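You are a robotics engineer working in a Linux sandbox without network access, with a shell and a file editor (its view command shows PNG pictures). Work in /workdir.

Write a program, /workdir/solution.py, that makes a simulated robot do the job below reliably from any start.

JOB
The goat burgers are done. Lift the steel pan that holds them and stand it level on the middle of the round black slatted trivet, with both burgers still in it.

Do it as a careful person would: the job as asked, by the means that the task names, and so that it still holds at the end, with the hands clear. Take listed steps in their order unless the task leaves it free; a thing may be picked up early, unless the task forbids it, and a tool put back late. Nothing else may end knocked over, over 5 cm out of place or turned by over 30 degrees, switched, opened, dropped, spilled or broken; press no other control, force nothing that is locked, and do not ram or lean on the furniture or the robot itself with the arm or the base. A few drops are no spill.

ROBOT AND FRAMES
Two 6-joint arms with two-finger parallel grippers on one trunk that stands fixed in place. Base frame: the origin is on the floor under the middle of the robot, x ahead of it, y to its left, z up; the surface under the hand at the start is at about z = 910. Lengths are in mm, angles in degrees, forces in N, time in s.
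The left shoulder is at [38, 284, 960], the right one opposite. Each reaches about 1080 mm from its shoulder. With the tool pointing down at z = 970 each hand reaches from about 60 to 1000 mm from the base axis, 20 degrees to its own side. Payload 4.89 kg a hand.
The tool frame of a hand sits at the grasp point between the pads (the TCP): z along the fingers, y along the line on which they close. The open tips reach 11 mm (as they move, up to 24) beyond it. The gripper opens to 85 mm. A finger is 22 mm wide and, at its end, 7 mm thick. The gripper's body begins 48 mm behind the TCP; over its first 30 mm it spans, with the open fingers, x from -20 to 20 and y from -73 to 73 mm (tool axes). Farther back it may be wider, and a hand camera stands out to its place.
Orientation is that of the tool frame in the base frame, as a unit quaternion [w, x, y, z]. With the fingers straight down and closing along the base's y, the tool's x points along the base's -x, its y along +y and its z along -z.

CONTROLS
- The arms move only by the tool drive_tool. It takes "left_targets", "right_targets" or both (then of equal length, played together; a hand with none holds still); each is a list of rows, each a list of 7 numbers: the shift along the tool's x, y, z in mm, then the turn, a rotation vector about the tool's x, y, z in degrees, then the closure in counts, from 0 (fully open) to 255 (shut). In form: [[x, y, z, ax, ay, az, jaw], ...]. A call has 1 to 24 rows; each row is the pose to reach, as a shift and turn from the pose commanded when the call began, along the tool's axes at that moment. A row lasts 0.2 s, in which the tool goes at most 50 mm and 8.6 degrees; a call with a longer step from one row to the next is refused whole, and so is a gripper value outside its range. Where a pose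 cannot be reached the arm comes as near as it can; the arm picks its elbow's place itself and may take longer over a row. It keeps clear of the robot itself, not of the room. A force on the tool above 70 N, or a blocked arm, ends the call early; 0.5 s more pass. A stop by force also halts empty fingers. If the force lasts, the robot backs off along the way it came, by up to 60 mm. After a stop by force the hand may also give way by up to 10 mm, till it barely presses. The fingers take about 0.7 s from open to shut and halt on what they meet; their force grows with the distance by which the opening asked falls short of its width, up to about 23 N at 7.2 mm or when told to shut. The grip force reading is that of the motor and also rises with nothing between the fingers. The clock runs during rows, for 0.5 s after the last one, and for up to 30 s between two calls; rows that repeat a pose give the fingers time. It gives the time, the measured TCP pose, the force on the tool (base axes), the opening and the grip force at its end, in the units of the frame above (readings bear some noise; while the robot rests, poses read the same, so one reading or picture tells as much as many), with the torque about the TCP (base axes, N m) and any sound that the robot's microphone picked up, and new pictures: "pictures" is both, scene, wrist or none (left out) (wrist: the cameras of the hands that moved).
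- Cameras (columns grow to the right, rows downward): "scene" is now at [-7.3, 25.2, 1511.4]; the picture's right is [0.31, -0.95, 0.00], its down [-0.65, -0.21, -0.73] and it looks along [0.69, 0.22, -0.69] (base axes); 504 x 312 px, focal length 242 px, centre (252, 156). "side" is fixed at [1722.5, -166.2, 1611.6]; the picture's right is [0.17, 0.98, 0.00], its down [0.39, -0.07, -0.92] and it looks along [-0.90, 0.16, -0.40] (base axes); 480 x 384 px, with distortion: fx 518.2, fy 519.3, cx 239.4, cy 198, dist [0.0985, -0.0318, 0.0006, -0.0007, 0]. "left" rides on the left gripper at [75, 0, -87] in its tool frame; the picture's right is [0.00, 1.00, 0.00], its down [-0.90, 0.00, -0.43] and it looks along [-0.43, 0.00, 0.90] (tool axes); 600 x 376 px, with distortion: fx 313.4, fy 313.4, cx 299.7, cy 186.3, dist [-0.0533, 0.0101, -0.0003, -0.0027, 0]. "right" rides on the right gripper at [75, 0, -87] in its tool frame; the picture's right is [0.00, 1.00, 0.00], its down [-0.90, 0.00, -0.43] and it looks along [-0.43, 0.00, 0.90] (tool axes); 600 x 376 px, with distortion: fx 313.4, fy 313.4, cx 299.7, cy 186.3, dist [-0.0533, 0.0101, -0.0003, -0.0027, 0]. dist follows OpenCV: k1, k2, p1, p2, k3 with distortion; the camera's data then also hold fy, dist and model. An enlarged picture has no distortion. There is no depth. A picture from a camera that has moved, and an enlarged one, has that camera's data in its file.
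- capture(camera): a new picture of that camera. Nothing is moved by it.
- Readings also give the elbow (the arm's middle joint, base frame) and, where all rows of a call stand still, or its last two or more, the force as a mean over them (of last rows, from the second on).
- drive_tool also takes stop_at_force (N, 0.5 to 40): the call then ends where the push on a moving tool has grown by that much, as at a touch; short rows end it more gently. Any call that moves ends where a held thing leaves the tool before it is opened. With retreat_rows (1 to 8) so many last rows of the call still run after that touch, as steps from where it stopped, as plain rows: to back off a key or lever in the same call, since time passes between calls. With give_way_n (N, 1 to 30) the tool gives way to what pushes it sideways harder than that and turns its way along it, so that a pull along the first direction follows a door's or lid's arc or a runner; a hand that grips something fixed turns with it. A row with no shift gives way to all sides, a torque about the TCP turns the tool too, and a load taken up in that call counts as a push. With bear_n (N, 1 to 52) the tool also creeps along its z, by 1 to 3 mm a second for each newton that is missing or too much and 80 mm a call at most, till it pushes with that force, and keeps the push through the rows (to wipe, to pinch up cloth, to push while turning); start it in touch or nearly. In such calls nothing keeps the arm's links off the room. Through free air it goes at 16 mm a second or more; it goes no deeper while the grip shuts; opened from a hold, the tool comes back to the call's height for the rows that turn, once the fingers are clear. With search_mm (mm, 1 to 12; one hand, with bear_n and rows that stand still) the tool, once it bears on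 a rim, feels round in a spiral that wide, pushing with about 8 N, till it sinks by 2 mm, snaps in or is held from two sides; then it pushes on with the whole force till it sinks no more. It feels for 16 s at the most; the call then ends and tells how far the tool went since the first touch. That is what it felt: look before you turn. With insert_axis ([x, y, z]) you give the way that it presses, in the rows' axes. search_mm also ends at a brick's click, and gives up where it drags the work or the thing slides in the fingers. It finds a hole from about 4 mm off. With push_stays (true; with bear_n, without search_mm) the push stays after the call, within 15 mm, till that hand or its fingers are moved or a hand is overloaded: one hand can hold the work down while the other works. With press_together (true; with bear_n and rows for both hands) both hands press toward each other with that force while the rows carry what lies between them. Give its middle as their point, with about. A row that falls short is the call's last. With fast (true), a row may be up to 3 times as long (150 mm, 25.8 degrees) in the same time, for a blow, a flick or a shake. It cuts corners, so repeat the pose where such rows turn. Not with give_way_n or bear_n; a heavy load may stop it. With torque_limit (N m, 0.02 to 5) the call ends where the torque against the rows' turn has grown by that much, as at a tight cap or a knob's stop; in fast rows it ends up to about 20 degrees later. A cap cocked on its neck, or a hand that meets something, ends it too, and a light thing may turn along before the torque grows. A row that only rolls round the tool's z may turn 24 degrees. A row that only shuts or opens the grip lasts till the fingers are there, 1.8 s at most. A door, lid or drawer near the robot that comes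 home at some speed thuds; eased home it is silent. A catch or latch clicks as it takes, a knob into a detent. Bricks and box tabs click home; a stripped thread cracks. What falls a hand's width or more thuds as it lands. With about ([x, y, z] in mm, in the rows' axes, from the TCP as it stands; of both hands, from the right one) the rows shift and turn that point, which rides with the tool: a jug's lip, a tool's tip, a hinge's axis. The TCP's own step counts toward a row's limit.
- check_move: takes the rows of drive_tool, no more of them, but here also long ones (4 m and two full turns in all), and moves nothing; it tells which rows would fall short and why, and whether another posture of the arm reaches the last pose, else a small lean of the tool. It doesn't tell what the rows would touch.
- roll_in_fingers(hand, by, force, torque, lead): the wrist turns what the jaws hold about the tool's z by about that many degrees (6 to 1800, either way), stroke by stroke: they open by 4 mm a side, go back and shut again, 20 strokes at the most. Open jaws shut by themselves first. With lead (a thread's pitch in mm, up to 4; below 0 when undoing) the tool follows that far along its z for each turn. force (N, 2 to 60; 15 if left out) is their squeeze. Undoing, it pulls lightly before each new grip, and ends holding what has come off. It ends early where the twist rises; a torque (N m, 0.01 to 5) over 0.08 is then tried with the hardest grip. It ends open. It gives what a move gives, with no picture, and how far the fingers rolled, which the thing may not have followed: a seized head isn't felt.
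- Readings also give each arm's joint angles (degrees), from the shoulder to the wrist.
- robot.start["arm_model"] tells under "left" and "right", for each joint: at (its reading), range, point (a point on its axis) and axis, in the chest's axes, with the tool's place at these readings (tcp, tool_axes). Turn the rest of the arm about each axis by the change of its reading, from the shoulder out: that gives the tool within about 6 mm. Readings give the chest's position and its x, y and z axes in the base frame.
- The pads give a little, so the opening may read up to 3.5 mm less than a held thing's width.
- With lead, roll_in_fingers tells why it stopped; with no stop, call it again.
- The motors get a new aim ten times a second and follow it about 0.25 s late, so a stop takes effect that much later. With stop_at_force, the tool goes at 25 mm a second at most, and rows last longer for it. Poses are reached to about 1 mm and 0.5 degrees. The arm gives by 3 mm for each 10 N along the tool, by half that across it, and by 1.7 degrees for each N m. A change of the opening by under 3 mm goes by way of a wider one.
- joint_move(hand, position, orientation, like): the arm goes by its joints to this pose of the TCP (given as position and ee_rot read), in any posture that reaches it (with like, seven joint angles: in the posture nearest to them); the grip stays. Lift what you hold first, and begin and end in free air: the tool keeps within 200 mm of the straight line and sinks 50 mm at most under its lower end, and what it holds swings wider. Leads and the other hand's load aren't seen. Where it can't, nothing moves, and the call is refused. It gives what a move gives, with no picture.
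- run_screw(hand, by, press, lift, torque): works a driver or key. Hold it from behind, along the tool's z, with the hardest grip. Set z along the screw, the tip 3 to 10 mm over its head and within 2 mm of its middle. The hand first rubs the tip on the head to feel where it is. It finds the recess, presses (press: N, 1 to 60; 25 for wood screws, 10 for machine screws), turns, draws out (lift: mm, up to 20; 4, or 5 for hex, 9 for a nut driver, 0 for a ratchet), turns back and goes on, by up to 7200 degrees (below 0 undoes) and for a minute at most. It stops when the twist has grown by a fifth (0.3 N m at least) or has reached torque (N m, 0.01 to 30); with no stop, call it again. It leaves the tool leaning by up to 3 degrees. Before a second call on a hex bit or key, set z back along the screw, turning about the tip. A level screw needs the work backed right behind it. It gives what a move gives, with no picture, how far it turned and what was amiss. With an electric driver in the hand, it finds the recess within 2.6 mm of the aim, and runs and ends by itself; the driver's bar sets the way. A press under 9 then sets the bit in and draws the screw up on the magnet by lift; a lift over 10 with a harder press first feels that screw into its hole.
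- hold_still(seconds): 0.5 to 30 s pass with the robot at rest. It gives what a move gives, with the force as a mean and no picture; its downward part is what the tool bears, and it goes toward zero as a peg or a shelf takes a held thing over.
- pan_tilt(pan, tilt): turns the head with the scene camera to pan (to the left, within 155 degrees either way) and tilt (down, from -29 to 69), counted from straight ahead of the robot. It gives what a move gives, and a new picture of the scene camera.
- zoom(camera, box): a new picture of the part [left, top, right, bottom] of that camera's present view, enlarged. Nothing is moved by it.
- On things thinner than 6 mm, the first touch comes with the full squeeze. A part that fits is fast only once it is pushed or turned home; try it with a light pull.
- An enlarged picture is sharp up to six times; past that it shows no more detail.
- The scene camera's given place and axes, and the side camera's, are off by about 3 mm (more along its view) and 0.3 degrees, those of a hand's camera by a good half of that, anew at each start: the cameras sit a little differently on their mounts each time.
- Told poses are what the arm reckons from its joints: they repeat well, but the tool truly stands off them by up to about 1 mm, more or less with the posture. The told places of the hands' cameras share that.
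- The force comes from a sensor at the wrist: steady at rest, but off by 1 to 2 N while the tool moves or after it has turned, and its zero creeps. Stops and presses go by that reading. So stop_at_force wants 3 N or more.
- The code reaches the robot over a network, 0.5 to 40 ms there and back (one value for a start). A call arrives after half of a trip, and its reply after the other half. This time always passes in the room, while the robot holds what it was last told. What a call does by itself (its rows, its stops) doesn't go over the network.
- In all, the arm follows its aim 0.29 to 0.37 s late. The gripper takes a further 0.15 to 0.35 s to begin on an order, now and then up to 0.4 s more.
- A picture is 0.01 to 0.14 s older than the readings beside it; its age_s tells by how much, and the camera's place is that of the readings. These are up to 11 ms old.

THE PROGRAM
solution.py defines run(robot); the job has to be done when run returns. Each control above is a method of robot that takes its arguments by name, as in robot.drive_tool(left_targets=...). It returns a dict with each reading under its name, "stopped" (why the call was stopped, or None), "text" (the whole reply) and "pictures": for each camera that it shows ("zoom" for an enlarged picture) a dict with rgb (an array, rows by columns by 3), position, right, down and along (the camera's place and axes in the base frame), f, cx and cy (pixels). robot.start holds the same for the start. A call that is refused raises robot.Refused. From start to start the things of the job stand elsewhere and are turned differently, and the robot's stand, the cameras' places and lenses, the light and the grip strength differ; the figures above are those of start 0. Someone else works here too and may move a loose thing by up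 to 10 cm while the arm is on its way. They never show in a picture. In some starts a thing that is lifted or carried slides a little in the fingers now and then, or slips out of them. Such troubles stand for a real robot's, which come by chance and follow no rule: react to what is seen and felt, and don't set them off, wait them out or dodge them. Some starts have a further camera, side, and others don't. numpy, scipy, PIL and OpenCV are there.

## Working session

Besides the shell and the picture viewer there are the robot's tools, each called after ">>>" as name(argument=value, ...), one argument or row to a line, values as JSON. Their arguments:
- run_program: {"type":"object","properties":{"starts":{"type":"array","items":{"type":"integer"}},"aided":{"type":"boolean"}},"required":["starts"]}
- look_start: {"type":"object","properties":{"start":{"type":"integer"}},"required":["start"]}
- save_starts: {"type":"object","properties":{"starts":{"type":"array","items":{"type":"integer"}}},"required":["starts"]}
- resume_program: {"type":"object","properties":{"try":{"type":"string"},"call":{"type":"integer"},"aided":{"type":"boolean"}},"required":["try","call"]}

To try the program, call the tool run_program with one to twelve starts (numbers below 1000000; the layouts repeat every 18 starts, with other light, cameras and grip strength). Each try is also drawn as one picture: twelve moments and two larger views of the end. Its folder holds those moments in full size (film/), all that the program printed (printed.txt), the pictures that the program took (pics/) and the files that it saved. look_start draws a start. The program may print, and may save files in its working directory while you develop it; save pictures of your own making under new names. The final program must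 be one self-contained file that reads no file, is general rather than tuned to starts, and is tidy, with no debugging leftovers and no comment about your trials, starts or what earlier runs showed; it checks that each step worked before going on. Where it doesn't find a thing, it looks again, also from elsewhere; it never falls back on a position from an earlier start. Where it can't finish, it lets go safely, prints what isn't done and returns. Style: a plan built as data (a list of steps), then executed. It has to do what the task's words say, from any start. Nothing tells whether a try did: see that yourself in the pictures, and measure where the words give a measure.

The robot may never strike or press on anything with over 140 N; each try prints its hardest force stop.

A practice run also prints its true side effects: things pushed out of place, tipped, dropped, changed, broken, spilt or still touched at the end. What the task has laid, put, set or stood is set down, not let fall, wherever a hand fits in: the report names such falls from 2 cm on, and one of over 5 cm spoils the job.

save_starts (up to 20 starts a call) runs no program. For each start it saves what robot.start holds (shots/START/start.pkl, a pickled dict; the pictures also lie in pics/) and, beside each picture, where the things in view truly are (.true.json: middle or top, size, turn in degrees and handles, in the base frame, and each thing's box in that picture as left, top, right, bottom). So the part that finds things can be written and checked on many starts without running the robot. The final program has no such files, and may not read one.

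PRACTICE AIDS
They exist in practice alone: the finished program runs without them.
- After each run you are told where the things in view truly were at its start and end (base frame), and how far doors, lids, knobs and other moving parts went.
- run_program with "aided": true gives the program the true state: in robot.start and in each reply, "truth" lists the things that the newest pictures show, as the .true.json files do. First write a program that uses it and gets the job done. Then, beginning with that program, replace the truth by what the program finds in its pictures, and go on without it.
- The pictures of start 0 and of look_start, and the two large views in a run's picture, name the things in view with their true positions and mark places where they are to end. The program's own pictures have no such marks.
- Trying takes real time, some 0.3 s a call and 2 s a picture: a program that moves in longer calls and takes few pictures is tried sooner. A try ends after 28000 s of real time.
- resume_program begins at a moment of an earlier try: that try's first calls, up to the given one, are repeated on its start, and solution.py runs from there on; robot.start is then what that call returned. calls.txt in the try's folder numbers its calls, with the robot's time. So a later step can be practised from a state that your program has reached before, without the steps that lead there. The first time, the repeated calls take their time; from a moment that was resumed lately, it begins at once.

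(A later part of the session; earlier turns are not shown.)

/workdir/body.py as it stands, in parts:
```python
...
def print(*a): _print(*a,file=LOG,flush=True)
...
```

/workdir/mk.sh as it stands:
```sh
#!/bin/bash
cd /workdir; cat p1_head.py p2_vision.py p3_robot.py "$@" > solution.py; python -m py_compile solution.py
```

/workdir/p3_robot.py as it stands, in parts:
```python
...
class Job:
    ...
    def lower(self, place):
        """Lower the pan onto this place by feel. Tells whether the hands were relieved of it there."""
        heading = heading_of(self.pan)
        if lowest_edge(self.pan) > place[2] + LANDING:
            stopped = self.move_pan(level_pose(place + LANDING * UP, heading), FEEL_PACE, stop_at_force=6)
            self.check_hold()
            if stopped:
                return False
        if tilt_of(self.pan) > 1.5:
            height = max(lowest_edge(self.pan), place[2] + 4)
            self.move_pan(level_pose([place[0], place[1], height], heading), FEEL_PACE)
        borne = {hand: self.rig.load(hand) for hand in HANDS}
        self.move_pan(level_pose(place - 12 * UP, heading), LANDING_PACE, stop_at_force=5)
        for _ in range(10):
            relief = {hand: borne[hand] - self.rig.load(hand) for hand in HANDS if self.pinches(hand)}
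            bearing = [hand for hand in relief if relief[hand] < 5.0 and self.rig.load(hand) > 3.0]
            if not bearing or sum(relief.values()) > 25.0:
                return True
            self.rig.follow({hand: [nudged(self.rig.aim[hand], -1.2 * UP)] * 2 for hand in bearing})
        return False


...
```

>>> resume_program(
  try="017_start1050",
  call=76,
)

```text
start 1050: the program ran to its end; ended at 65 s after 8 calls; force stops 0; side effects: pan is still touched; picture: runs/021_start1050/film.png
truly, at the start (base frame, mm): saute pan middle [543.0, 280.0, 1045.0], turned 137.0 degrees; trivet top [528.0, -169.0, 928.0], turned -101.0 degrees; goat burger middle [629.0, 246.0, 991.0]; induction hob minus key middle [438.0, 187.0, 971.0], slid to -0.0 (shut 0.0, open 2.0); induction hob plus key middle [438.0, 137.0, 971.0], slid to -0.0 (shut 0.0, open 2.0); goat burger middle [651.0, 154.0, 991.0]; induction hob middle [596.0, 192.0, 940.0], turned 90.0 degrees; induction hob power key middle [438.0, 87.0, 971.0], slid to -0.0 (shut 0.0, open 2.0); trivet middle [528.0, -169.0, 919.0], turned -101.0 degrees; dip spoon middle [676.0, 476.0, 949.0], turned -138.0 degrees; lid middle [885.0, 112.0, 1157.0], turned 85.0 degrees
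truly, at the end (base frame, mm): saute pan middle [495.0, -50.0, 1002.0], turned 105.0 degrees; trivet top [528.0, -169.0, 928.0], turned -101.0 degrees; goat burger middle [519.0, -216.0, 948.0]; trivet middle [528.0, -169.0, 919.0], turned -101.0 degrees; goat burger middle [549.0, -126.0, 948.0]; induction hob middle [596.0, 192.0, 940.0], turned 90.0 degrees; utensil drawer middle [584.0, -80.0, 779.0], slid to 0.0 (shut 0.0, open 420.0); induction hob plug middle [850.0, -313.0, 978.0], turned -180.0 degrees; induction hob cord middle [806.0, -117.0, 917.0]; oil bottle middle [885.0, 112.0, 1036.0], turned 85.0 degrees; lid middle [885.0, 112.0, 1157.0], turned 85.0 degrees
truly, parts that move: induction hob minus key slides from 0 (shut) to 2 (open) mm: -0 at the start, -0 to -0 on the way, -0 at the end; induction hob plus key slides from 0 (shut) to 2 (open) mm: -0 at the start, -0 to -0 on the way, -0 at the end; induction hob power key slides from 0 (shut) to 2 (open) mm: -0 at the start, -0 to -0 on the way, -0 at the end; utensil drawer slides from 0 (shut) to 420 (open) mm: 0 at the start, 0 to 0 on the way, 0 at the end
0 [(np.float64(1010.3), 6.4), (np.float64(1000.6), 7.6)] ['left', 'right']
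1 [(np.float64(1010.8), 3.8), (np.float64(999.8), 6.3)] ['left', 'right']
2 [(np.float64(1010.9), 1.7), (np.float64(999.5), 4.8)] ['right']
3 [(np.float64(1011.0), 1.8), (np.float64(999.3), 0.5)] []
still [(np.float64(1011.0), 1.4), (np.float64(999.3), 0.5)]
still [(np.float64(1011.0), 0.8), (np.float64(999.3), 0.6)]
still [(np.float64(1011.0), 1.6), (np.float64(999.3), 1.1)]
still [(np.float64(1011.0), 1.7), (np.float64(999.3), 1.5)]
```

```bash
cd /workdir && python - <<'E'
s=open('p3_robot.py').read()
a="""        for _ in range(10):
            relief ="""
assert s.count(a)==1
open('p3_robot.py','w').write(s.replace(a,a.replace("range(10)","range(24)")))
E
./mk.sh; diff final_v1.py solution.py; python -c "import solution"; tail -12 solution.py
```

```text
739c739
<         for _ in range(10):
---
>         for _ in range(24):
            print(f"At the step '{step.name}', {setback}; going on from '{names[index]}'.")
    return None


def run(robot):
    job = Job(robot)
    failure = execute(PLAN, job)
    if failure:
        execute(RETREAT, job)
        print(f"Not done: the pan is not known to stand level on the trivet with both burgers; {failure}.")
    else:
        print(f"Done: the pan stands {job.standing()}, with both burgers in it.")
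```

>>> run_program(
  starts=[72000,72001,72002,72003,72010,72011,72012,72013,72014,72015,72016,72017],
)

```text
start 72000: the program ran to its end; ended at 73 s after 90 calls; force stops 0; side effects: none; picture: runs/022_start72000/film.png
truly, at the start (base frame, mm): saute pan middle [543.0, 280.0, 1045.0], turned 137.0 degrees; trivet top [533.0, -236.0, 928.0], turned 127.0 degrees; induction hob minus key middle [438.0, 187.0, 971.0], slid to -0.0 (shut 0.0, open 2.0); induction hob plus key middle [438.0, 137.0, 971.0], slid to -0.0 (shut 0.0, open 2.0); induction hob power key middle [438.0, 87.0, 971.0], slid to -0.0 (shut 0.0, open 2.0); goat burger middle [629.0, 245.0, 991.0]; goat burger middle [651.0, 154.0, 991.0]; induction hob middle [596.0, 192.0, 940.0], turned 90.0 degrees; trivet middle [533.0, -236.0, 919.0], turned 127.0 degrees
truly, at the end (base frame, mm): saute pan middle [501.0, -117.0, 1002.0], turned 104.0 degrees; trivet top [533.0, -236.0, 928.0], turned 127.0 degrees; induction hob power key middle [438.0, 87.0, 971.0], slid to -0.0 (shut 0.0, open 2.0); goat burger middle [521.0, -282.0, 948.0]; induction hob plus key middle [438.0, 137.0, 971.0], slid to -0.0 (shut 0.0, open 2.0); goat burger middle [553.0, -194.0, 948.0]; trivet middle [533.0, -236.0, 919.0], turned 127.0 degrees; induction hob minus key middle [438.0, 187.0, 971.0], slid to -0.0 (shut 0.0, open 2.0); induction hob middle [596.0, 192.0, 940.0], turned 90.0 degrees; induction hob plug middle [850.0, -313.0, 978.0], turned -180.0 degrees; utensil drawer middle [584.0, -80.0, 779.0], slid to 0.0 (shut 0.0, open 420.0); induction hob cord middle [806.0, -118.0, 917.0]; lid middle [885.0, 112.0, 1157.0], turned 85.0 degrees
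truly, parts that move: induction hob minus key slides from 0 (shut) to 2 (open) mm: -0 at the start, -0 to -0 on the way, -0 at the end; induction hob plus key slides from 0 (shut) to 2 (open) mm: -0 at the start, -0 to -0 on the way, -0 at the end; induction hob power key slides from 0 (shut) to 2 (open) mm: -0 at the start, -0 to -0 on the way, -0 at the end; cutlery drawer slides from 0 (shut) to 420 (open) mm: 0 at the start, 0 to 0 on the way, 0 at the end; utensil drawer slides from 0 (shut) to 420 (open) mm: 0 at the start, 0 to 0 on the way, 0 at the end
At the step 'carry', the pan is out of the left hand; going on from 'find pan'.
Done: the pan stands 3 mm from the trivet's middle, +2 mm from its top and tilted by 1.0 degrees, with both burgers in it.

start 72001: the program ran to its end; ended at 59 s after 81 calls; force stops 0; side effects: none; picture: runs/022_start72001/film.png
truly, at the start (base frame, mm): saute pan middle [543.0, 280.0, 1045.0], turned 137.0 degrees; trivet top [597.0, -297.0, 928.0], turned -136.0 degrees; induction hob minus key middle [438.0, 187.0, 971.0], slid to -0.0 (shut 0.0, open 2.0); induction hob plus key middle [438.0, 137.0, 971.0], slid to -0.0 (shut 0.0, open 2.0); induction hob power key middle [438.0, 87.0, 971.0], slid to -0.0 (shut 0.0, open 2.0); goat burger middle [629.0, 245.0, 991.0]; trivet middle [597.0, -297.0, 919.0], turned -136.0 degrees; goat burger middle [651.0, 154.0, 991.0]; induction hob middle [596.0, 192.0, 940.0], turned 90.0 degrees; induction hob plug middle [850.0, -313.0, 978.0], turned -180.0 degrees
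truly, at the end (base frame, mm): saute pan middle [563.0, -174.0, 1002.0], turned 105.0 degrees; trivet top [597.0, -297.0, 928.0], turned -136.0 degrees; goat burger middle [586.0, -338.0, 948.0]; trivet middle [597.0, -297.0, 919.0], turned -136.0 degrees; goat burger middle [617.0, -250.0, 948.0]; induction hob power key middle [438.0, 87.0, 971.0], slid to -0.0 (shut 0.0, open 2.0); induction hob plug middle [850.0, -313.0, 978.0], turned -180.0 degrees; induction hob plus key middle [438.0, 137.0, 971.0], slid to -0.0 (shut 0.0, open 2.0); induction hob minus key middle [438.0, 187.0, 971.0], slid to -0.0 (shut 0.0, open 2.0); induction hob middle [596.0, 192.0, 940.0], turned 90.0 degrees; induction hob cord middle [806.0, -118.0, 917.0]; lid middle [885.0, 112.0, 1157.0], turned 85.0 degrees; utensil drawer middle [584.0, -80.0, 779.0], slid to 0.0 (shut 0.0, open 420.0); oil bottle middle [885.0, 112.0, 1036.0], turned 85.0 degrees
truly, parts that move: induction hob minus key slides from 0 (shut) to 2 (open) mm: -0 at the start, -0 to -0 on the way, -0 at the end; induction hob plus key slides from 0 (shut) to 2 (open) mm: -0 at the start, -0 to -0 on the way, -0 at the end; induction hob power key slides from 0 (shut) to 2 (open) mm: -0 at the start, -0 to -0 on the way, -0 at the end; cutlery drawer slides from 0 (shut) to 420 (open) mm: 0 at the start, 0 to 0 on the way, 0 at the end; utensil drawer slides from 0 (shut) to 420 (open) mm: 0 at the start, 0 to 0 on the way, 0 at the end
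Done: the pan stands 8 mm from the trivet's middle, +2 mm from its top and tilted by 0.6 degrees, with both burgers in it.

start 72002: the program ran to its end; ended at 52 s after 69 calls; force stops 0; side effects: none; picture: runs/022_start72002/film.png
truly, at the start (base frame, mm): saute pan middle [543.0, 280.0, 1045.0], turned 137.0 degrees; trivet top [518.0, -112.0, 928.0], turned 37.0 degrees; induction hob minus key middle [438.0, 187.0, 971.0], slid to -0.0 (shut 0.0, open 2.0); goat burger middle [629.0, 246.0, 991.0]; induction hob plus key middle [438.0, 137.0, 971.0], slid to -0.0 (shut 0.0, open 2.0); induction hob middle [596.0, 192.0, 940.0], turned 90.0 degrees; trivet middle [518.0, -112.0, 919.0], turned 37.0 degrees; goat burger middle [651.0, 154.0, 991.0]; induction hob power key middle [438.0, 87.0, 971.0], slid to -0.0 (shut 0.0, open 2.0); dip spoon middle [676.0, 476.0, 949.0], turned -138.0 degrees; lid middle [885.0, 112.0, 1157.0], turned 85.0 degrees; dip bowl middle [735.0, 535.0, 935.0], turned 90.0 degrees
truly, at the end (base frame, mm): saute pan middle [489.0, 7.0, 1002.0], turned 105.0 degrees; trivet top [518.0, -112.0, 928.0], turned 37.0 degrees; induction hob power key middle [438.0, 87.0, 971.0], slid to -0.0 (shut 0.0, open 2.0); induction hob plus key middle [438.0, 137.0, 971.0], slid to -0.0 (shut 0.0, open 2.0); induction hob minus key middle [438.0, 187.0, 971.0], slid to -0.0 (shut 0.0, open 2.0); goat burger middle [511.0, -158.0, 948.0]; goat burger middle [542.0, -69.0, 948.0]; trivet middle [518.0, -112.0, 919.0], turned 37.0 degrees; induction hob middle [596.0, 192.0, 940.0], turned 90.0 degrees; induction hob plug middle [850.0, -313.0, 978.0], turned -180.0 degrees; induction hob cord middle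 [806.0, -117.0, 917.0]; lid middle [885.0, 112.0, 1157.0], turned 85.0 degrees; utensil drawer middle [584.0, -80.0, 779.0], slid to 0.0 (shut 0.0, open 420.0)
truly, parts that move: induction hob minus key slides from 0 (shut) to 2 (open) mm: -0 at the start, -0 to -0 on the way, -0 at the end; induction hob plus key slides from 0 (shut) to 2 (open) mm: -0 at the start, -0 to -0 on the way, -0 at the end; induction hob power key slides from 0 (shut) to 2 (open) mm: -0 at the start, -0 to -0 on the way, -0 at the end; utensil drawer slides from 0 (shut) to 420 (open) mm: 0 at the start, 0 to 0 on the way, 0 at the end; cutlery drawer slides from 0 (shut) to 420 (open) mm: 0 at the start, 0 to 0 on the way, 0 at the end
Done: the pan stands 3 mm from the trivet's middle, +3 mm from its top and tilted by 0.4 degrees, with both burgers in it.

start 72003: the program ran to its end; ended at 56 s after 74 calls; force stops 0; side effects: none; picture: runs/022_start72003/film.png
truly, at the start (base frame, mm): saute pan middle [493.0, 280.0, 1045.0], turned 137.0 degrees; trivet top [545.0, -249.0, 928.0], turned -95.0 degrees; induction hob minus key middle [388.0, 187.0, 971.0], slid to -0.0 (shut 0.0, open 2.0); induction hob plus key middle [388.0, 137.0, 971.0], slid to -0.0 (shut 0.0, open 2.0); induction hob power key middle [388.0, 87.0, 971.0], slid to -0.0 (shut 0.0, open 2.0); goat burger middle [579.0, 245.0, 991.0]; goat burger middle [601.0, 154.0, 991.0]; induction hob middle [546.0, 192.0, 940.0], turned 90.0 degrees; trivet middle [545.0, -249.0, 919.0], turned -95.0 degrees; lid middle [835.0, 112.0, 1157.0], turned 85.0 degrees; oil bottle middle [835.0, 112.0, 1036.0], turned 85.0 degrees
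truly, at the end (base frame, mm): saute pan middle [511.0, -129.0, 1002.0], turned 103.0 degrees; trivet top [545.0, -249.0, 928.0], turned -95.0 degrees; goat burger middle [531.0, -294.0, 948.0]; induction hob power key middle [388.0, 87.0, 971.0], slid to -0.0 (shut 0.0, open 2.0); goat burger middle [564.0, -206.0, 948.0]; trivet middle [545.0, -249.0, 919.0], turned -95.0 degrees; induction hob plus key middle [388.0, 137.0, 971.0], slid to -0.0 (shut 0.0, open 2.0); induction hob plug middle [800.0, -313.0, 978.0], turned -180.0 degrees; induction hob minus key middle [388.0, 187.0, 971.0], slid to -0.0 (shut 0.0, open 2.0); induction hob middle [546.0, 192.0, 940.0], turned 90.0 degrees; lid middle [835.0, 112.0, 1157.0], turned 85.0 degrees; induction hob cord middle [756.0, -118.0, 917.0]; utensil drawer middle [534.0, -80.0, 779.0], slid to 0.0 (shut 0.0, open 420.0); oil bottle middle [835.0, 112.0, 1036.0], turned 85.0 degrees
truly, parts that move: induction hob minus key slides from 0 (shut) to 2 (open) mm: -0 at the start, -0 to -0 on the way, -0 at the end; induction hob plus key slides from 0 (shut) to 2 (open) mm: -0 at the start, -0 to -0 on the way, -0 at the end; induction hob power key slides from 0 (shut) to 2 (open) mm: -0 at the start, -0 to -0 on the way, -0 at the end; utensil drawer slides from 0 (shut) to 420 (open) mm: 0 at the start, 0 to 0 on the way, 0 at the end; cutlery drawer slides from 0 (shut) to 420 (open) mm: 0 at the start, 0 to 0 on the way, 0 at the end
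Done: the pan stands 4 mm from the trivet's middle, +0 mm from its top and tilted by 1.0 degrees, with both burgers in it.

start 72010: the program ran to its end; ended at 54 s after 73 calls; force stops 0; side effects: none; picture: runs/022_start72010/film.png
truly, at the start (base frame, mm): saute pan middle [493.0, 230.0, 1045.0], turned 137.0 degrees; trivet top [438.0, -221.0, 928.0], turned -149.0 degrees; induction hob minus key middle [388.0, 137.0, 971.0], slid to -0.0 (shut 0.0, open 2.0); goat burger middle [579.0, 195.0, 991.0]; induction hob plus key middle [388.0, 87.0, 971.0], slid to -0.0 (shut 0.0, open 2.0); trivet middle [438.0, -221.0, 919.0], turned -149.0 degrees; goat burger middle [601.0, 104.0, 991.0]; induction hob power key middle [388.0, 37.0, 971.0], slid to -0.0 (shut 0.0, open 2.0); induction hob middle [546.0, 142.0, 940.0], turned 90.0 degrees; induction hob plug middle [800.0, -363.0, 978.0], turned -180.0 degrees; induction hob cord middle [756.0, -168.0, 917.0]; lid middle [835.0, 62.0, 1157.0], turned 85.0 degrees
truly, at the end (base frame, mm): saute pan middle [406.0, -103.0, 1002.0], turned 105.0 degrees; trivet top [438.0, -221.0, 928.0], turned -149.0 degrees; induction hob power key middle [388.0, 37.0, 971.0], slid to -0.0 (shut 0.0, open 2.0); induction hob plus key middle [388.0, 87.0, 971.0], slid to -0.0 (shut 0.0, open 2.0); goat burger middle [429.0, -268.0, 948.0]; induction hob minus key middle [388.0, 137.0, 971.0], slid to -0.0 (shut 0.0, open 2.0); goat burger middle [460.0, -179.0, 948.0]; trivet middle [438.0, -221.0, 919.0], turned -149.0 degrees; induction hob middle [546.0, 142.0, 940.0], turned 90.0 degrees; induction hob plug middle [800.0, -363.0, 978.0], turned -180.0 degrees; induction hob cord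 middle [756.0, -168.0, 917.0]; utensil drawer middle [534.0, -130.0, 779.0], slid to 0.0 (shut 0.0, open 420.0)
truly, parts that move: induction hob minus key slides from 0 (shut) to 2 (open) mm: -0 at the start, -0 to -0 on the way, -0 at the end; induction hob plus key slides from 0 (shut) to 2 (open) mm: -0 at the start, -0 to -0 on the way, -0 at the end; induction hob power key slides from 0 (shut) to 2 (open) mm: -0 at the start, -0 to -0 on the way, -0 at the end; cutlery drawer slides from 0 (shut) to 420 (open) mm: 0 at the start, 0 to 0 on the way, 0 at the end; utensil drawer slides from 0 (shut) to 420 (open) mm: 0 at the start, 0 to 0 on the way, 0 at the end
Done: the pan stands 1 mm from the trivet's middle, +2 mm from its top and tilted by 0.5 degrees, with both burgers in it.

start 72011: the program ran to its end; ended at 50 s after 70 calls; force stops 0; side effects: none; picture: runs/022_start72011/film.png
truly, at the start (base frame, mm): saute pan middle [543.0, 330.0, 1045.0], turned 137.0 degrees; trivet top [610.0, -100.0, 928.0], turned -32.0 degrees; induction hob plus key middle [438.0, 187.0, 971.0], slid to -0.0 (shut 0.0, open 2.0); induction hob power key middle [438.0, 137.0, 971.0], slid to -0.0 (shut 0.0, open 2.0); induction hob minus key middle [438.0, 237.0, 971.0], slid to -0.0 (shut 0.0, open 2.0); trivet middle [610.0, -100.0, 919.0], turned -32.0 degrees; goat burger middle [651.0, 204.0, 991.0]; goat burger middle [629.0, 295.0, 991.0]; induction hob middle [596.0, 242.0, 940.0], turned 90.0 degrees
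truly, at the end (base frame, mm): saute pan middle [578.0, 20.0, 1002.0], turned 104.0 degrees; trivet top [610.0, -100.0, 928.0], turned -32.0 degrees; induction hob power key middle [438.0, 137.0, 971.0], slid to -0.0 (shut 0.0, open 2.0); goat burger middle [600.0, -145.0, 948.0]; induction hob plus key middle [438.0, 187.0, 971.0], slid to -0.0 (shut 0.0, open 2.0); induction hob minus key middle [438.0, 237.0, 971.0], slid to -0.0 (shut 0.0, open 2.0); induction hob middle [596.0, 242.0, 940.0], turned 90.0 degrees; goat burger middle [631.0, -56.0, 948.0]; trivet middle [610.0, -100.0, 919.0], turned -32.0 degrees; induction hob plug middle [850.0, -263.0, 978.0], turned -180.0 degrees; lid middle [885.0, 162.0, 1157.0], turned 85.0 degrees; induction hob cord middle [806.0, -68.0, 917.0]; oil bottle middle [885.0, 162.0, 1036.0], turned 85.0 degrees; utensil drawer middle [584.0, -30.0, 779.0], slid to 0.0 (shut 0.0, open 420.0); pepper mill middle [990.0, -40.0, 1000.0], turned 90.0 degrees
truly, parts that move: induction hob plus key slides from 0 (shut) to 2 (open) mm: -0 at the start, -0 to -0 on the way, -0 at the end; induction hob power key slides from 0 (shut) to 2 (open) mm: -0 at the start, -0 to -0 on the way, -0 at the end; induction hob minus key slides from 0 (shut) to 2 (open) mm: -0 at the start, -0 to -0 on the way, -0 at the end; utensil drawer slides from 0 (shut) to 420 (open) mm: 0 at the start, 0 to 0 on the way, 0 at the end; cutlery drawer slides from 0 (shut) to 420 (open) mm: 0 at the start, 0 to 0 on the way, 0 at the end
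Done: the pan stands 4 mm from the trivet's middle, +1 mm from its top and tilted by 0.3 degrees, with both burgers in it.

start 72012: the program ran to its end; ended at 113 s after 129 calls; force stops 0; side effects: none; picture: runs/022_start72012/film.png
truly, at the start (base frame, mm): saute pan middle [593.0, 280.0, 1045.0], turned 137.0 degrees; trivet top [658.0, -118.0, 928.0], turned 134.0 degrees; induction hob minus key middle [488.0, 187.0, 971.0], slid to -0.0 (shut 0.0, open 2.0); goat burger middle [679.0, 245.0, 991.0]; induction hob plus key middle [488.0, 137.0, 971.0], slid to -0.0 (shut 0.0, open 2.0); induction hob middle [646.0, 192.0, 940.0], turned 90.0 degrees; induction hob power key middle [488.0, 87.0, 971.0], slid to -0.0 (shut 0.0, open 2.0); goat burger middle [701.0, 154.0, 991.0]; dip spoon middle [726.0, 476.0, 949.0], turned -138.0 degrees; trivet middle [658.0, -118.0, 919.0], turned 134.0 degrees; dip bowl middle [785.0, 535.0, 935.0], turned 90.0 degrees
truly, at the end (base frame, mm): saute pan middle [625.0, 2.0, 1002.0], turned 105.0 degrees; trivet top [658.0, -118.0, 928.0], turned 134.0 degrees; induction hob power key middle [488.0, 87.0, 971.0], slid to -0.0 (shut 0.0, open 2.0); induction hob plus key middle [488.0, 137.0, 971.0], slid to -0.0 (shut 0.0, open 2.0); goat burger middle [649.0, -168.0, 948.0]; induction hob minus key middle [488.0, 187.0, 971.0], slid to -0.0 (shut 0.0, open 2.0); induction hob middle [646.0, 192.0, 940.0], turned 90.0 degrees; goat burger middle [679.0, -75.0, 948.0]; trivet middle [658.0, -118.0, 919.0], turned 134.0 degrees; induction hob plug middle [900.0, -313.0, 978.0], turned -180.0 degrees; lid middle [935.0, 112.0, 1157.0], turned 85.0 degrees; induction hob cord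 middle [856.0, -118.0, 917.0]; oil bottle middle [935.0, 112.0, 1036.0], turned 85.0 degrees; pepper mill middle [1040.0, -90.0, 1000.0], turned 90.0 degrees; utensil drawer middle [634.0, -80.0, 779.0], slid to 0.0 (shut 0.0, open 420.0)
truly, parts that move: induction hob minus key slides from 0 (shut) to 2 (open) mm: -0 at the start, -0 to -0 on the way, -0 at the end; induction hob plus key slides from 0 (shut) to 2 (open) mm: -0 at the start, -0 to -0 on the way, -0 at the end; induction hob power key slides from 0 (shut) to 2 (open) mm: -0 at the start, -0 to -0 on the way, -0 at the end; utensil drawer slides from 0 (shut) to 420 (open) mm: 0 at the start, 0 to 0 on the way, 0 at the end; cutlery drawer slides from 0 (shut) to 420 (open) mm: 0 at the start, 0 to 0 on the way, 0 at the end
At the step 'lift', the pan has slid in the fingers; going on from 'empty hands'.
At the step 'carry', the pan is out of the left hand; going on from 'find pan'.
Done: the pan stands 5 mm from the trivet's middle, +1 mm from its top and tilted by 0.5 degrees, with both burgers in it.

start 72013: the program ran to its end; ended at 54 s after 69 calls; force stops 0; side effects: none; picture: runs/022_start72013/film.png
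truly, at the start (base frame, mm): saute pan middle [493.0, 330.0, 1045.0], turned 137.0 degrees; trivet top [492.0, -54.0, 928.0], turned 70.0 degrees; trivet middle [492.0, -54.0, 919.0], turned 70.0 degrees; goat burger middle [579.0, 296.0, 991.0]; induction hob minus key middle [388.0, 237.0, 971.0], slid to -0.0 (shut 0.0, open 2.0); induction hob plus key middle [388.0, 187.0, 971.0], slid to -0.0 (shut 0.0, open 2.0); induction hob power key middle [388.0, 137.0, 971.0], slid to -0.0 (shut 0.0, open 2.0); goat burger middle [601.0, 204.0, 991.0]; induction hob middle [546.0, 242.0, 940.0], turned 90.0 degrees; induction hob cord middle [756.0, -67.0, 917.0]; dip spoon middle [626.0, 526.0, 949.0], turned -138.0 degrees; utensil drawer middle [534.0, -30.0, 779.0], slid to 0.0 (shut 0.0, open 420.0); induction hob plug middle [800.0, -263.0, 978.0], turned -180.0 degrees; lid middle [835.0, 162.0, 1157.0], turned 85.0 degrees
truly, at the end (base frame, mm): saute pan middle [462.0, 65.0, 1002.0], turned 105.0 degrees; trivet top [492.0, -54.0, 928.0], turned 70.0 degrees; induction hob power key middle [388.0, 137.0, 971.0], slid to -0.0 (shut 0.0, open 2.0); induction hob plus key middle [388.0, 187.0, 971.0], slid to -0.0 (shut 0.0, open 2.0); induction hob minus key middle [388.0, 237.0, 971.0], slid to -0.0 (shut 0.0, open 2.0); goat burger middle [485.0, -99.0, 948.0]; induction hob middle [546.0, 242.0, 940.0], turned 90.0 degrees; goat burger middle [516.0, -10.0, 948.0]; trivet middle [492.0, -54.0, 919.0], turned 70.0 degrees; induction hob plug middle [800.0, -263.0, 978.0], turned -180.0 degrees; induction hob cord middle [756.0, -67.0, 917.0]; lid middle [835.0, 162.0, 1157.0], turned 85.0 degrees; oil bottle middle [835.0, 162.0, 1036.0], turned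 85.0 degrees; utensil drawer middle [534.0, -30.0, 779.0], slid to 0.0 (shut 0.0, open 420.0)
truly, parts that move: induction hob minus key slides from 0 (shut) to 2 (open) mm: -0 at the start, -0 to -0 on the way, -0 at the end; induction hob plus key slides from 0 (shut) to 2 (open) mm: -0 at the start, -0 to -0 on the way, -0 at the end; induction hob power key slides from 0 (shut) to 2 (open) mm: -0 at the start, -0 to -0 on the way, -0 at the end; utensil drawer slides from 0 (shut) to 420 (open) mm: 0 at the start, 0 to 0 on the way, 0 at the end; cutlery drawer slides from 0 (shut) to 420 (open) mm: 0 at the start, 0 to 0 on the way, 0 at the end
Done: the pan stands 2 mm from the trivet's middle, +1 mm from its top and tilted by 1.0 degrees, with both burgers in it.

start 72014: the program ran to its end; ended at 53 s after 73 calls; force stops 0; side effects: none; picture: runs/022_start72014/film.png
truly, at the start (base frame, mm): saute pan middle [543.0, 330.0, 1045.0], turned 137.0 degrees; trivet top [490.0, -137.0, 928.0], turned 136.0 degrees; goat burger middle [629.0, 295.0, 991.0]; induction hob minus key middle [438.0, 237.0, 971.0], slid to -0.0 (shut 0.0, open 2.0); goat burger middle [651.0, 204.0, 991.0]; induction hob middle [596.0, 242.0, 940.0], turned 90.0 degrees; induction hob plus key middle [438.0, 187.0, 971.0], slid to -0.0 (shut 0.0, open 2.0); induction hob power key middle [438.0, 137.0, 971.0], slid to -0.0 (shut 0.0, open 2.0); dip spoon middle [676.0, 526.0, 949.0], turned -138.0 degrees; trivet middle [490.0, -137.0, 919.0], turned 136.0 degrees; lid middle [885.0, 162.0, 1157.0], turned 85.0 degrees; dip bowl middle [735.0, 585.0, 935.0], turned 90.0 degrees
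truly, at the end (base frame, mm): saute pan middle [457.0, -18.0, 1002.0], turned 105.0 degrees; trivet top [490.0, -137.0, 928.0], turned 136.0 degrees; induction hob power key middle [438.0, 137.0, 971.0], slid to -0.0 (shut 0.0, open 2.0); induction hob plus key middle [438.0, 187.0, 971.0], slid to -0.0 (shut 0.0, open 2.0); goat burger middle [481.0, -182.0, 948.0]; induction hob minus key middle [438.0, 237.0, 971.0], slid to -0.0 (shut 0.0, open 2.0); goat burger middle [511.0, -93.0, 948.0]; trivet middle [490.0, -137.0, 919.0], turned 136.0 degrees; induction hob middle [596.0, 242.0, 940.0], turned 90.0 degrees; induction hob plug middle [850.0, -263.0, 978.0], turned -180.0 degrees; induction hob cord middle [806.0, -68.0, 917.0]; utensil drawer middle [584.0, -30.0, 779.0], slid to 0.0 (shut 0.0, open 420.0)
truly, parts that move: induction hob minus key slides from 0 (shut) to 2 (open) mm: -0 at the start, -0 to -0 on the way, -0 at the end; induction hob plus key slides from 0 (shut) to 2 (open) mm: -0 at the start, -0 to -0 on the way, -0 at the end; induction hob power key slides from 0 (shut) to 2 (open) mm: -0 at the start, -0 to -0 on the way, -0 at the end; cutlery drawer slides from 0 (shut) to 420 (open) mm: 0 at the start, 0 to 0 on the way, 0 at the end; utensil drawer slides from 0 (shut) to 420 (open) mm: 0 at the start, 0 to 0 on the way, 0 at the end
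Done: the pan stands 0 mm from the trivet's middle, -0 mm from its top and tilted by 0.7 degrees, with both burgers in it.

start 72015: the program ran to its end; ended at 57 s after 78 calls; force stops 0; side effects: none; picture: runs/022_start72015/film.png
truly, at the start (base frame, mm): saute pan middle [543.0, 280.0, 1045.0], turned 137.0 degrees; trivet top [620.0, -288.0, 928.0], turned -149.0 degrees; induction hob plus key middle [438.0, 137.0, 971.0], slid to -0.0 (shut 0.0, open 2.0); induction hob power key middle [438.0, 87.0, 971.0], slid to -0.0 (shut 0.0, open 2.0); induction hob minus key middle [438.0, 187.0, 971.0], slid to -0.0 (shut 0.0, open 2.0); trivet middle [620.0, -288.0, 919.0], turned -149.0 degrees; goat burger middle [651.0, 154.0, 991.0]; induction hob middle [596.0, 192.0, 940.0], turned 90.0 degrees; goat burger middle [629.0, 245.0, 991.0]
truly, at the end (base frame, mm): saute pan middle [586.0, -168.0, 1002.0], turned 104.0 degrees; trivet top [620.0, -288.0, 928.0], turned -149.0 degrees; goat burger middle [607.0, -333.0, 948.0]; goat burger middle [640.0, -245.0, 948.0]; trivet middle [620.0, -288.0, 919.0], turned -149.0 degrees; induction hob power key middle [438.0, 87.0, 971.0], slid to -0.0 (shut 0.0, open 2.0); induction hob plug middle [850.0, -313.0, 978.0], turned -180.0 degrees; induction hob plus key middle [438.0, 137.0, 971.0], slid to -0.0 (shut 0.0, open 2.0); induction hob cord middle [806.0, -118.0, 917.0]; induction hob middle [596.0, 192.0, 940.0], turned 90.0 degrees; induction hob minus key middle [438.0, 187.0, 971.0], slid to -0.0 (shut 0.0, open 2.0); lid middle [885.0, 112.0, 1157.0], turned 85.0 degrees; utensil drawer middle [584.0, -80.0, 779.0], slid to 0.0 (shut 0.0, open 420.0); oil bottle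 middle [885.0, 112.0, 1036.0], turned 85.0 degrees
truly, parts that move: induction hob plus key slides from 0 (shut) to 2 (open) mm: -0 at the start, -0 to -0 on the way, -0 at the end; induction hob power key slides from 0 (shut) to 2 (open) mm: -0 at the start, -0 to -0 on the way, -0 at the end; induction hob minus key slides from 0 (shut) to 2 (open) mm: -0 at the start, -0 to -0 on the way, -0 at the end; cutlery drawer slides from 0 (shut) to 420 (open) mm: 0 at the start, 0 to 0 on the way, 0 at the end; utensil drawer slides from 0 (shut) to 420 (open) mm: 0 at the start, 0 to 0 on the way, 0 at the end
Done: the pan stands 6 mm from the trivet's middle, +1 mm from its top and tilted by 0.3 degrees, with both burgers in it.

start 72016: the program ran to its end; ended at 54 s after 79 calls; force stops 0; side effects: none; picture: runs/022_start72016/film.png
truly, at the start (base frame, mm): saute pan middle [543.0, 330.0, 1045.0], turned 137.0 degrees; trivet top [607.0, -233.0, 928.0], turned 55.0 degrees; trivet middle [607.0, -233.0, 919.0], turned 55.0 degrees; induction hob plus key middle [438.0, 187.0, 971.0], slid to -0.0 (shut 0.0, open 2.0); induction hob minus key middle [438.0, 237.0, 971.0], slid to -0.0 (shut 0.0, open 2.0); induction hob power key middle [438.0, 137.0, 971.0], slid to -0.0 (shut 0.0, open 2.0); induction hob plug middle [850.0, -263.0, 978.0], turned -180.0 degrees; induction hob cord middle [806.0, -68.0, 917.0]; goat burger middle [629.0, 295.0, 991.0]; goat burger middle [651.0, 204.0, 991.0]; induction hob middle [596.0, 242.0, 940.0], turned 90.0 degrees; utensil drawer middle [584.0, -30.0, 779.0], slid to 0.0 (shut 0.0, open 420.0)
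truly, at the end (base frame, mm): saute pan middle [573.0, -113.0, 1002.0], turned 105.0 degrees; trivet top [607.0, -233.0, 928.0], turned 55.0 degrees; goat burger middle [595.0, -277.0, 948.0]; goat burger middle [627.0, -189.0, 948.0]; trivet middle [607.0, -233.0, 919.0], turned 55.0 degrees; induction hob power key middle [438.0, 137.0, 971.0], slid to -0.0 (shut 0.0, open 2.0); induction hob plug middle [850.0, -263.0, 978.0], turned -180.0 degrees; induction hob plus key middle [438.0, 187.0, 971.0], slid to -0.0 (shut 0.0, open 2.0); induction hob minus key middle [438.0, 237.0, 971.0], slid to -0.0 (shut 0.0, open 2.0); induction hob middle [596.0, 242.0, 940.0], turned 90.0 degrees; induction hob cord middle [806.0, -68.0, 917.0]; lid middle [885.0, 162.0, 1157.0], turned 85.0 degrees; utensil drawer middle [584.0, -30.0, 779.0], slid to 0.0 (shut 0.0, open 420.0); oil bottle middle [885.0, 162.0, 1036.0], turned 85.0 degrees
truly, parts that move: induction hob plus key slides from 0 (shut) to 2 (open) mm: -0 at the start, -0 to -0 on the way, -0 at the end; induction hob minus key slides from 0 (shut) to 2 (open) mm: -0 at the start, -0 to -0 on the way, -0 at the end; induction hob power key slides from 0 (shut) to 2 (open) mm: -0 at the start, -0 to -0 on the way, -0 at the end; utensil drawer slides from 0 (shut) to 420 (open) mm: 0 at the start, 0 to 0 on the way, 0 at the end; cutlery drawer slides from 0 (shut) to 420 (open) mm: 0 at the start, 0 to 0 on the way, 0 at the end
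Done: the pan stands 4 mm from the trivet's middle, +2 mm from its top and tilted by 0.3 degrees, with both burgers in it.

start 72017: the program ran to its end; ended at 51 s after 71 calls; force stops 0; side effects: none; picture: runs/022_start72017/film.png
truly, at the start (base frame, mm): saute pan middle [543.0, 280.0, 1045.0], turned 137.0 degrees; trivet top [599.0, -151.0, 928.0], turned -132.0 degrees; goat burger middle [629.0, 245.0, 991.0]; trivet middle [599.0, -151.0, 919.0], turned -132.0 degrees; induction hob minus key middle [438.0, 187.0, 971.0], slid to -0.0 (shut 0.0, open 2.0); induction hob plus key middle [438.0, 137.0, 971.0], slid to -0.0 (shut 0.0, open 2.0); goat burger middle [651.0, 154.0, 991.0]; induction hob middle [596.0, 192.0, 940.0], turned 90.0 degrees; induction hob power key middle [438.0, 87.0, 971.0], slid to -0.0 (shut 0.0, open 2.0); induction hob plug middle [850.0, -313.0, 978.0], turned -180.0 degrees; induction hob cord middle [806.0, -118.0, 917.0]; dip spoon middle [676.0, 476.0, 949.0], turned -138.0 degrees; lid middle [885.0, 112.0, 1157.0], turned 85.0 degrees; utensil drawer middle [584.0, -80.0, 779.0], slid to 0.0 (shut 0.0, open 420.0)
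truly, at the end (base frame, mm): saute pan middle [568.0, -33.0, 1002.0], turned 105.0 degrees; trivet top [599.0, -151.0, 928.0], turned -132.0 degrees; induction hob power key middle [438.0, 87.0, 971.0], slid to -0.0 (shut 0.0, open 2.0); goat burger middle [590.0, -197.0, 948.0]; induction hob plus key middle [438.0, 137.0, 971.0], slid to -0.0 (shut 0.0, open 2.0); induction hob minus key middle [438.0, 187.0, 971.0], slid to -0.0 (shut 0.0, open 2.0); induction hob middle [596.0, 192.0, 940.0], turned 90.0 degrees; goat burger middle [622.0, -109.0, 948.0]; trivet middle [599.0, -151.0, 919.0], turned -132.0 degrees; induction hob plug middle [850.0, -313.0, 978.0], turned -180.0 degrees; lid middle [885.0, 112.0, 1157.0], turned 85.0 degrees; induction hob cord middle [806.0, -118.0, 917.0]; oil bottle middle [885.0, 112.0, 1036.0], turned 85.0 degrees; utensil drawer middle [584.0, -80.0, 779.0], slid to 0.0 (shut 0.0, open 420.0)
truly, parts that move: induction hob minus key slides from 0 (shut) to 2 (open) mm: -0 at the start, -0 to -0 on the way, -0 at the end; induction hob plus key slides from 0 (shut) to 2 (open) mm: -0 at the start, -0 to -0 on the way, -0 at the end; induction hob power key slides from 0 (shut) to 2 (open) mm: -0 at the start, -0 to -0 on the way, -0 at the end; utensil drawer slides from 0 (shut) to 420 (open) mm: 0 at the start, 0 to 0 on the way, 0 at the end; cutlery drawer slides from 0 (shut) to 420 (open) mm: 0 at the start, 0 to 0 on the way, 0 at the end
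Done: the pan stands 1 mm from the trivet's middle, +1 mm from its top and tilted by 0.3 degrees, with both burgers in it.
```

```bash
cd /workdir && cat > chk.py <<'E'
import numpy as np,sys
rows={0:(501,-117,104,533,-236),1:(563,-174,105,597,-297),2:(489,7,105,518,-112),3:(511,-129,103,545,-249),10:(406,-103,105,438,-221),11:(578,20,104,610,-100),12:(625,2,105,658,-118),13:(462,65,105,492,-54),14:(457,-18,105,490,-137),15:(586,-168,104,620,-288),16:(573,-113,105,607,-233),17:(568,-33,105,599,-151)}
for s,(x,y,a,tx,ty) in rows.items():
    c=np.array([x,y])-122.5*np.array([np.cos(np.radians(a)),np.sin(np.radians(a))])
    print(72000+s,round(float(np.hypot(c[0]-tx,c[1]-ty)),1))
E
python chk.py; cmp solution.py runs/022_start72017/solution.py && echo "same file as tested"; grep -nE "open\(|pickle|truth|np\.load|imread" solution.py
```

```text
72000 2.4
72001 5.2
72002 2.8
72003 6.5
72010 0.4
72011 2.6
72012 2.1
72013 1.8
72014 1.5
72015 4.5
72016 2.8
72017 0.8
same file as tested
```

View /workdir/runs/022_start72012/film.png

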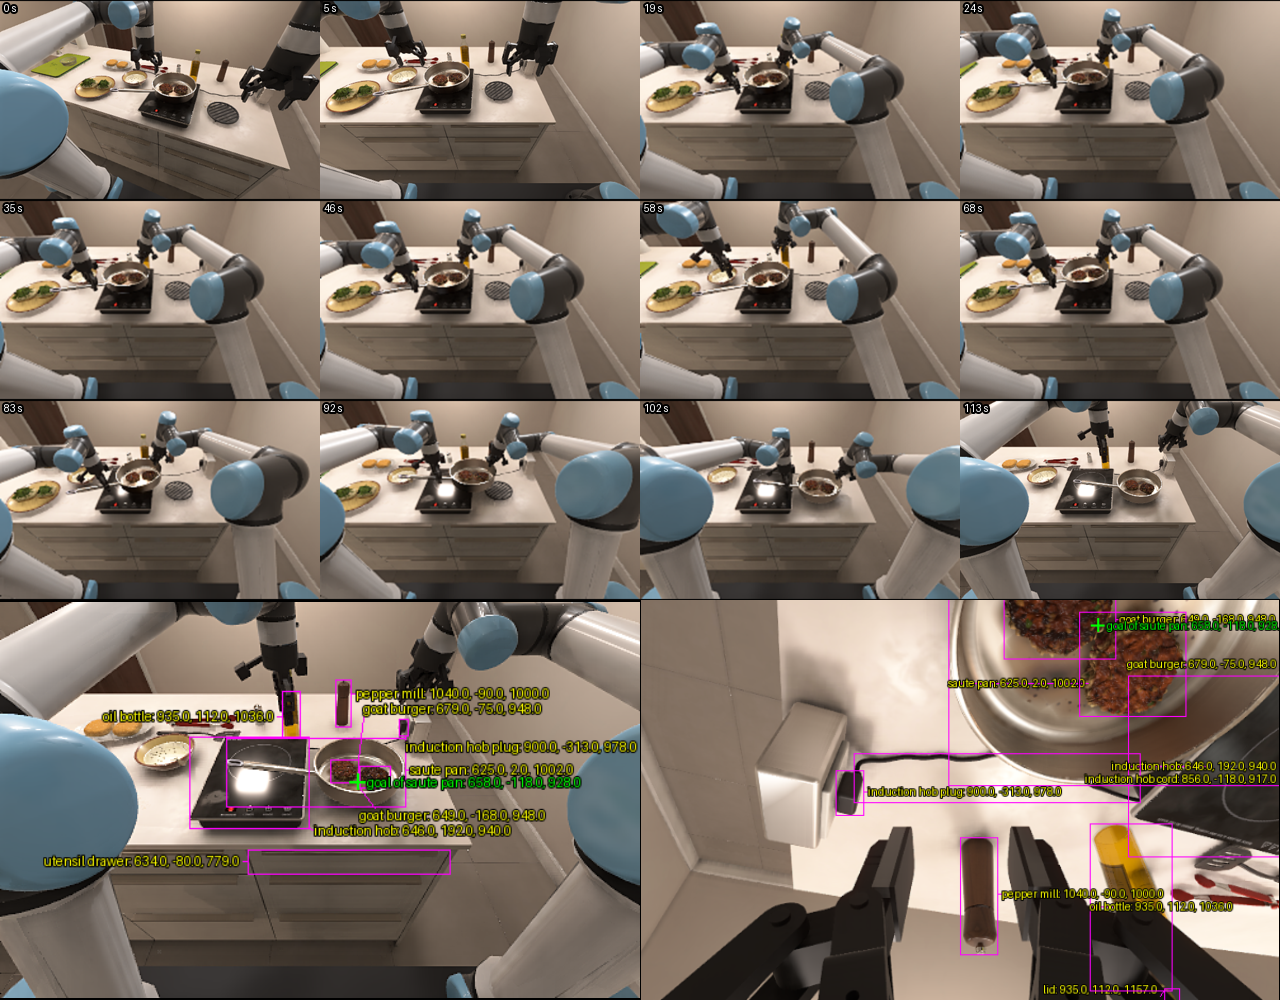

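View /workdir/runs/022_start72000/film.png

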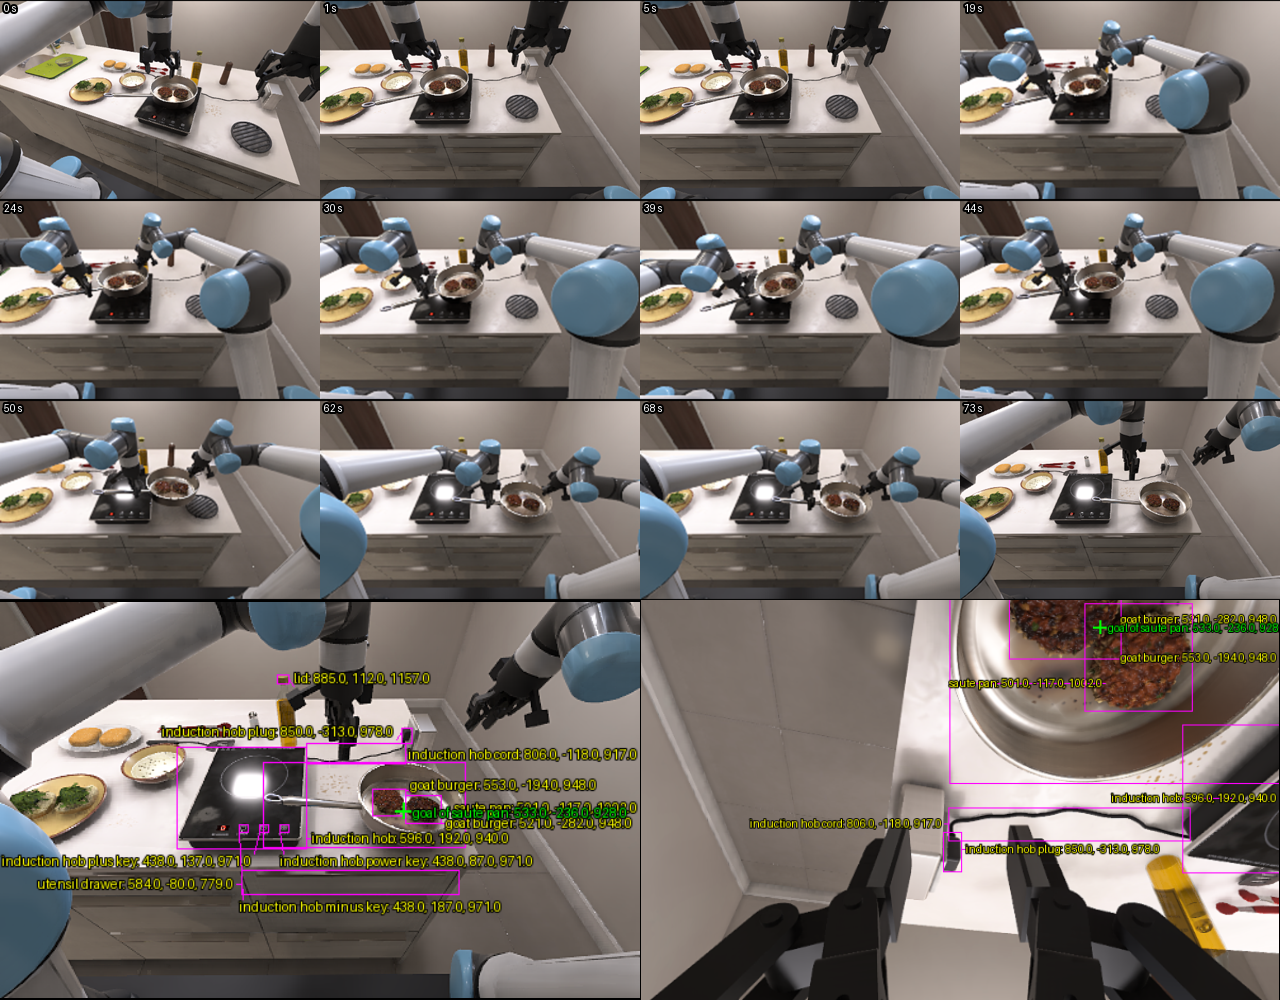

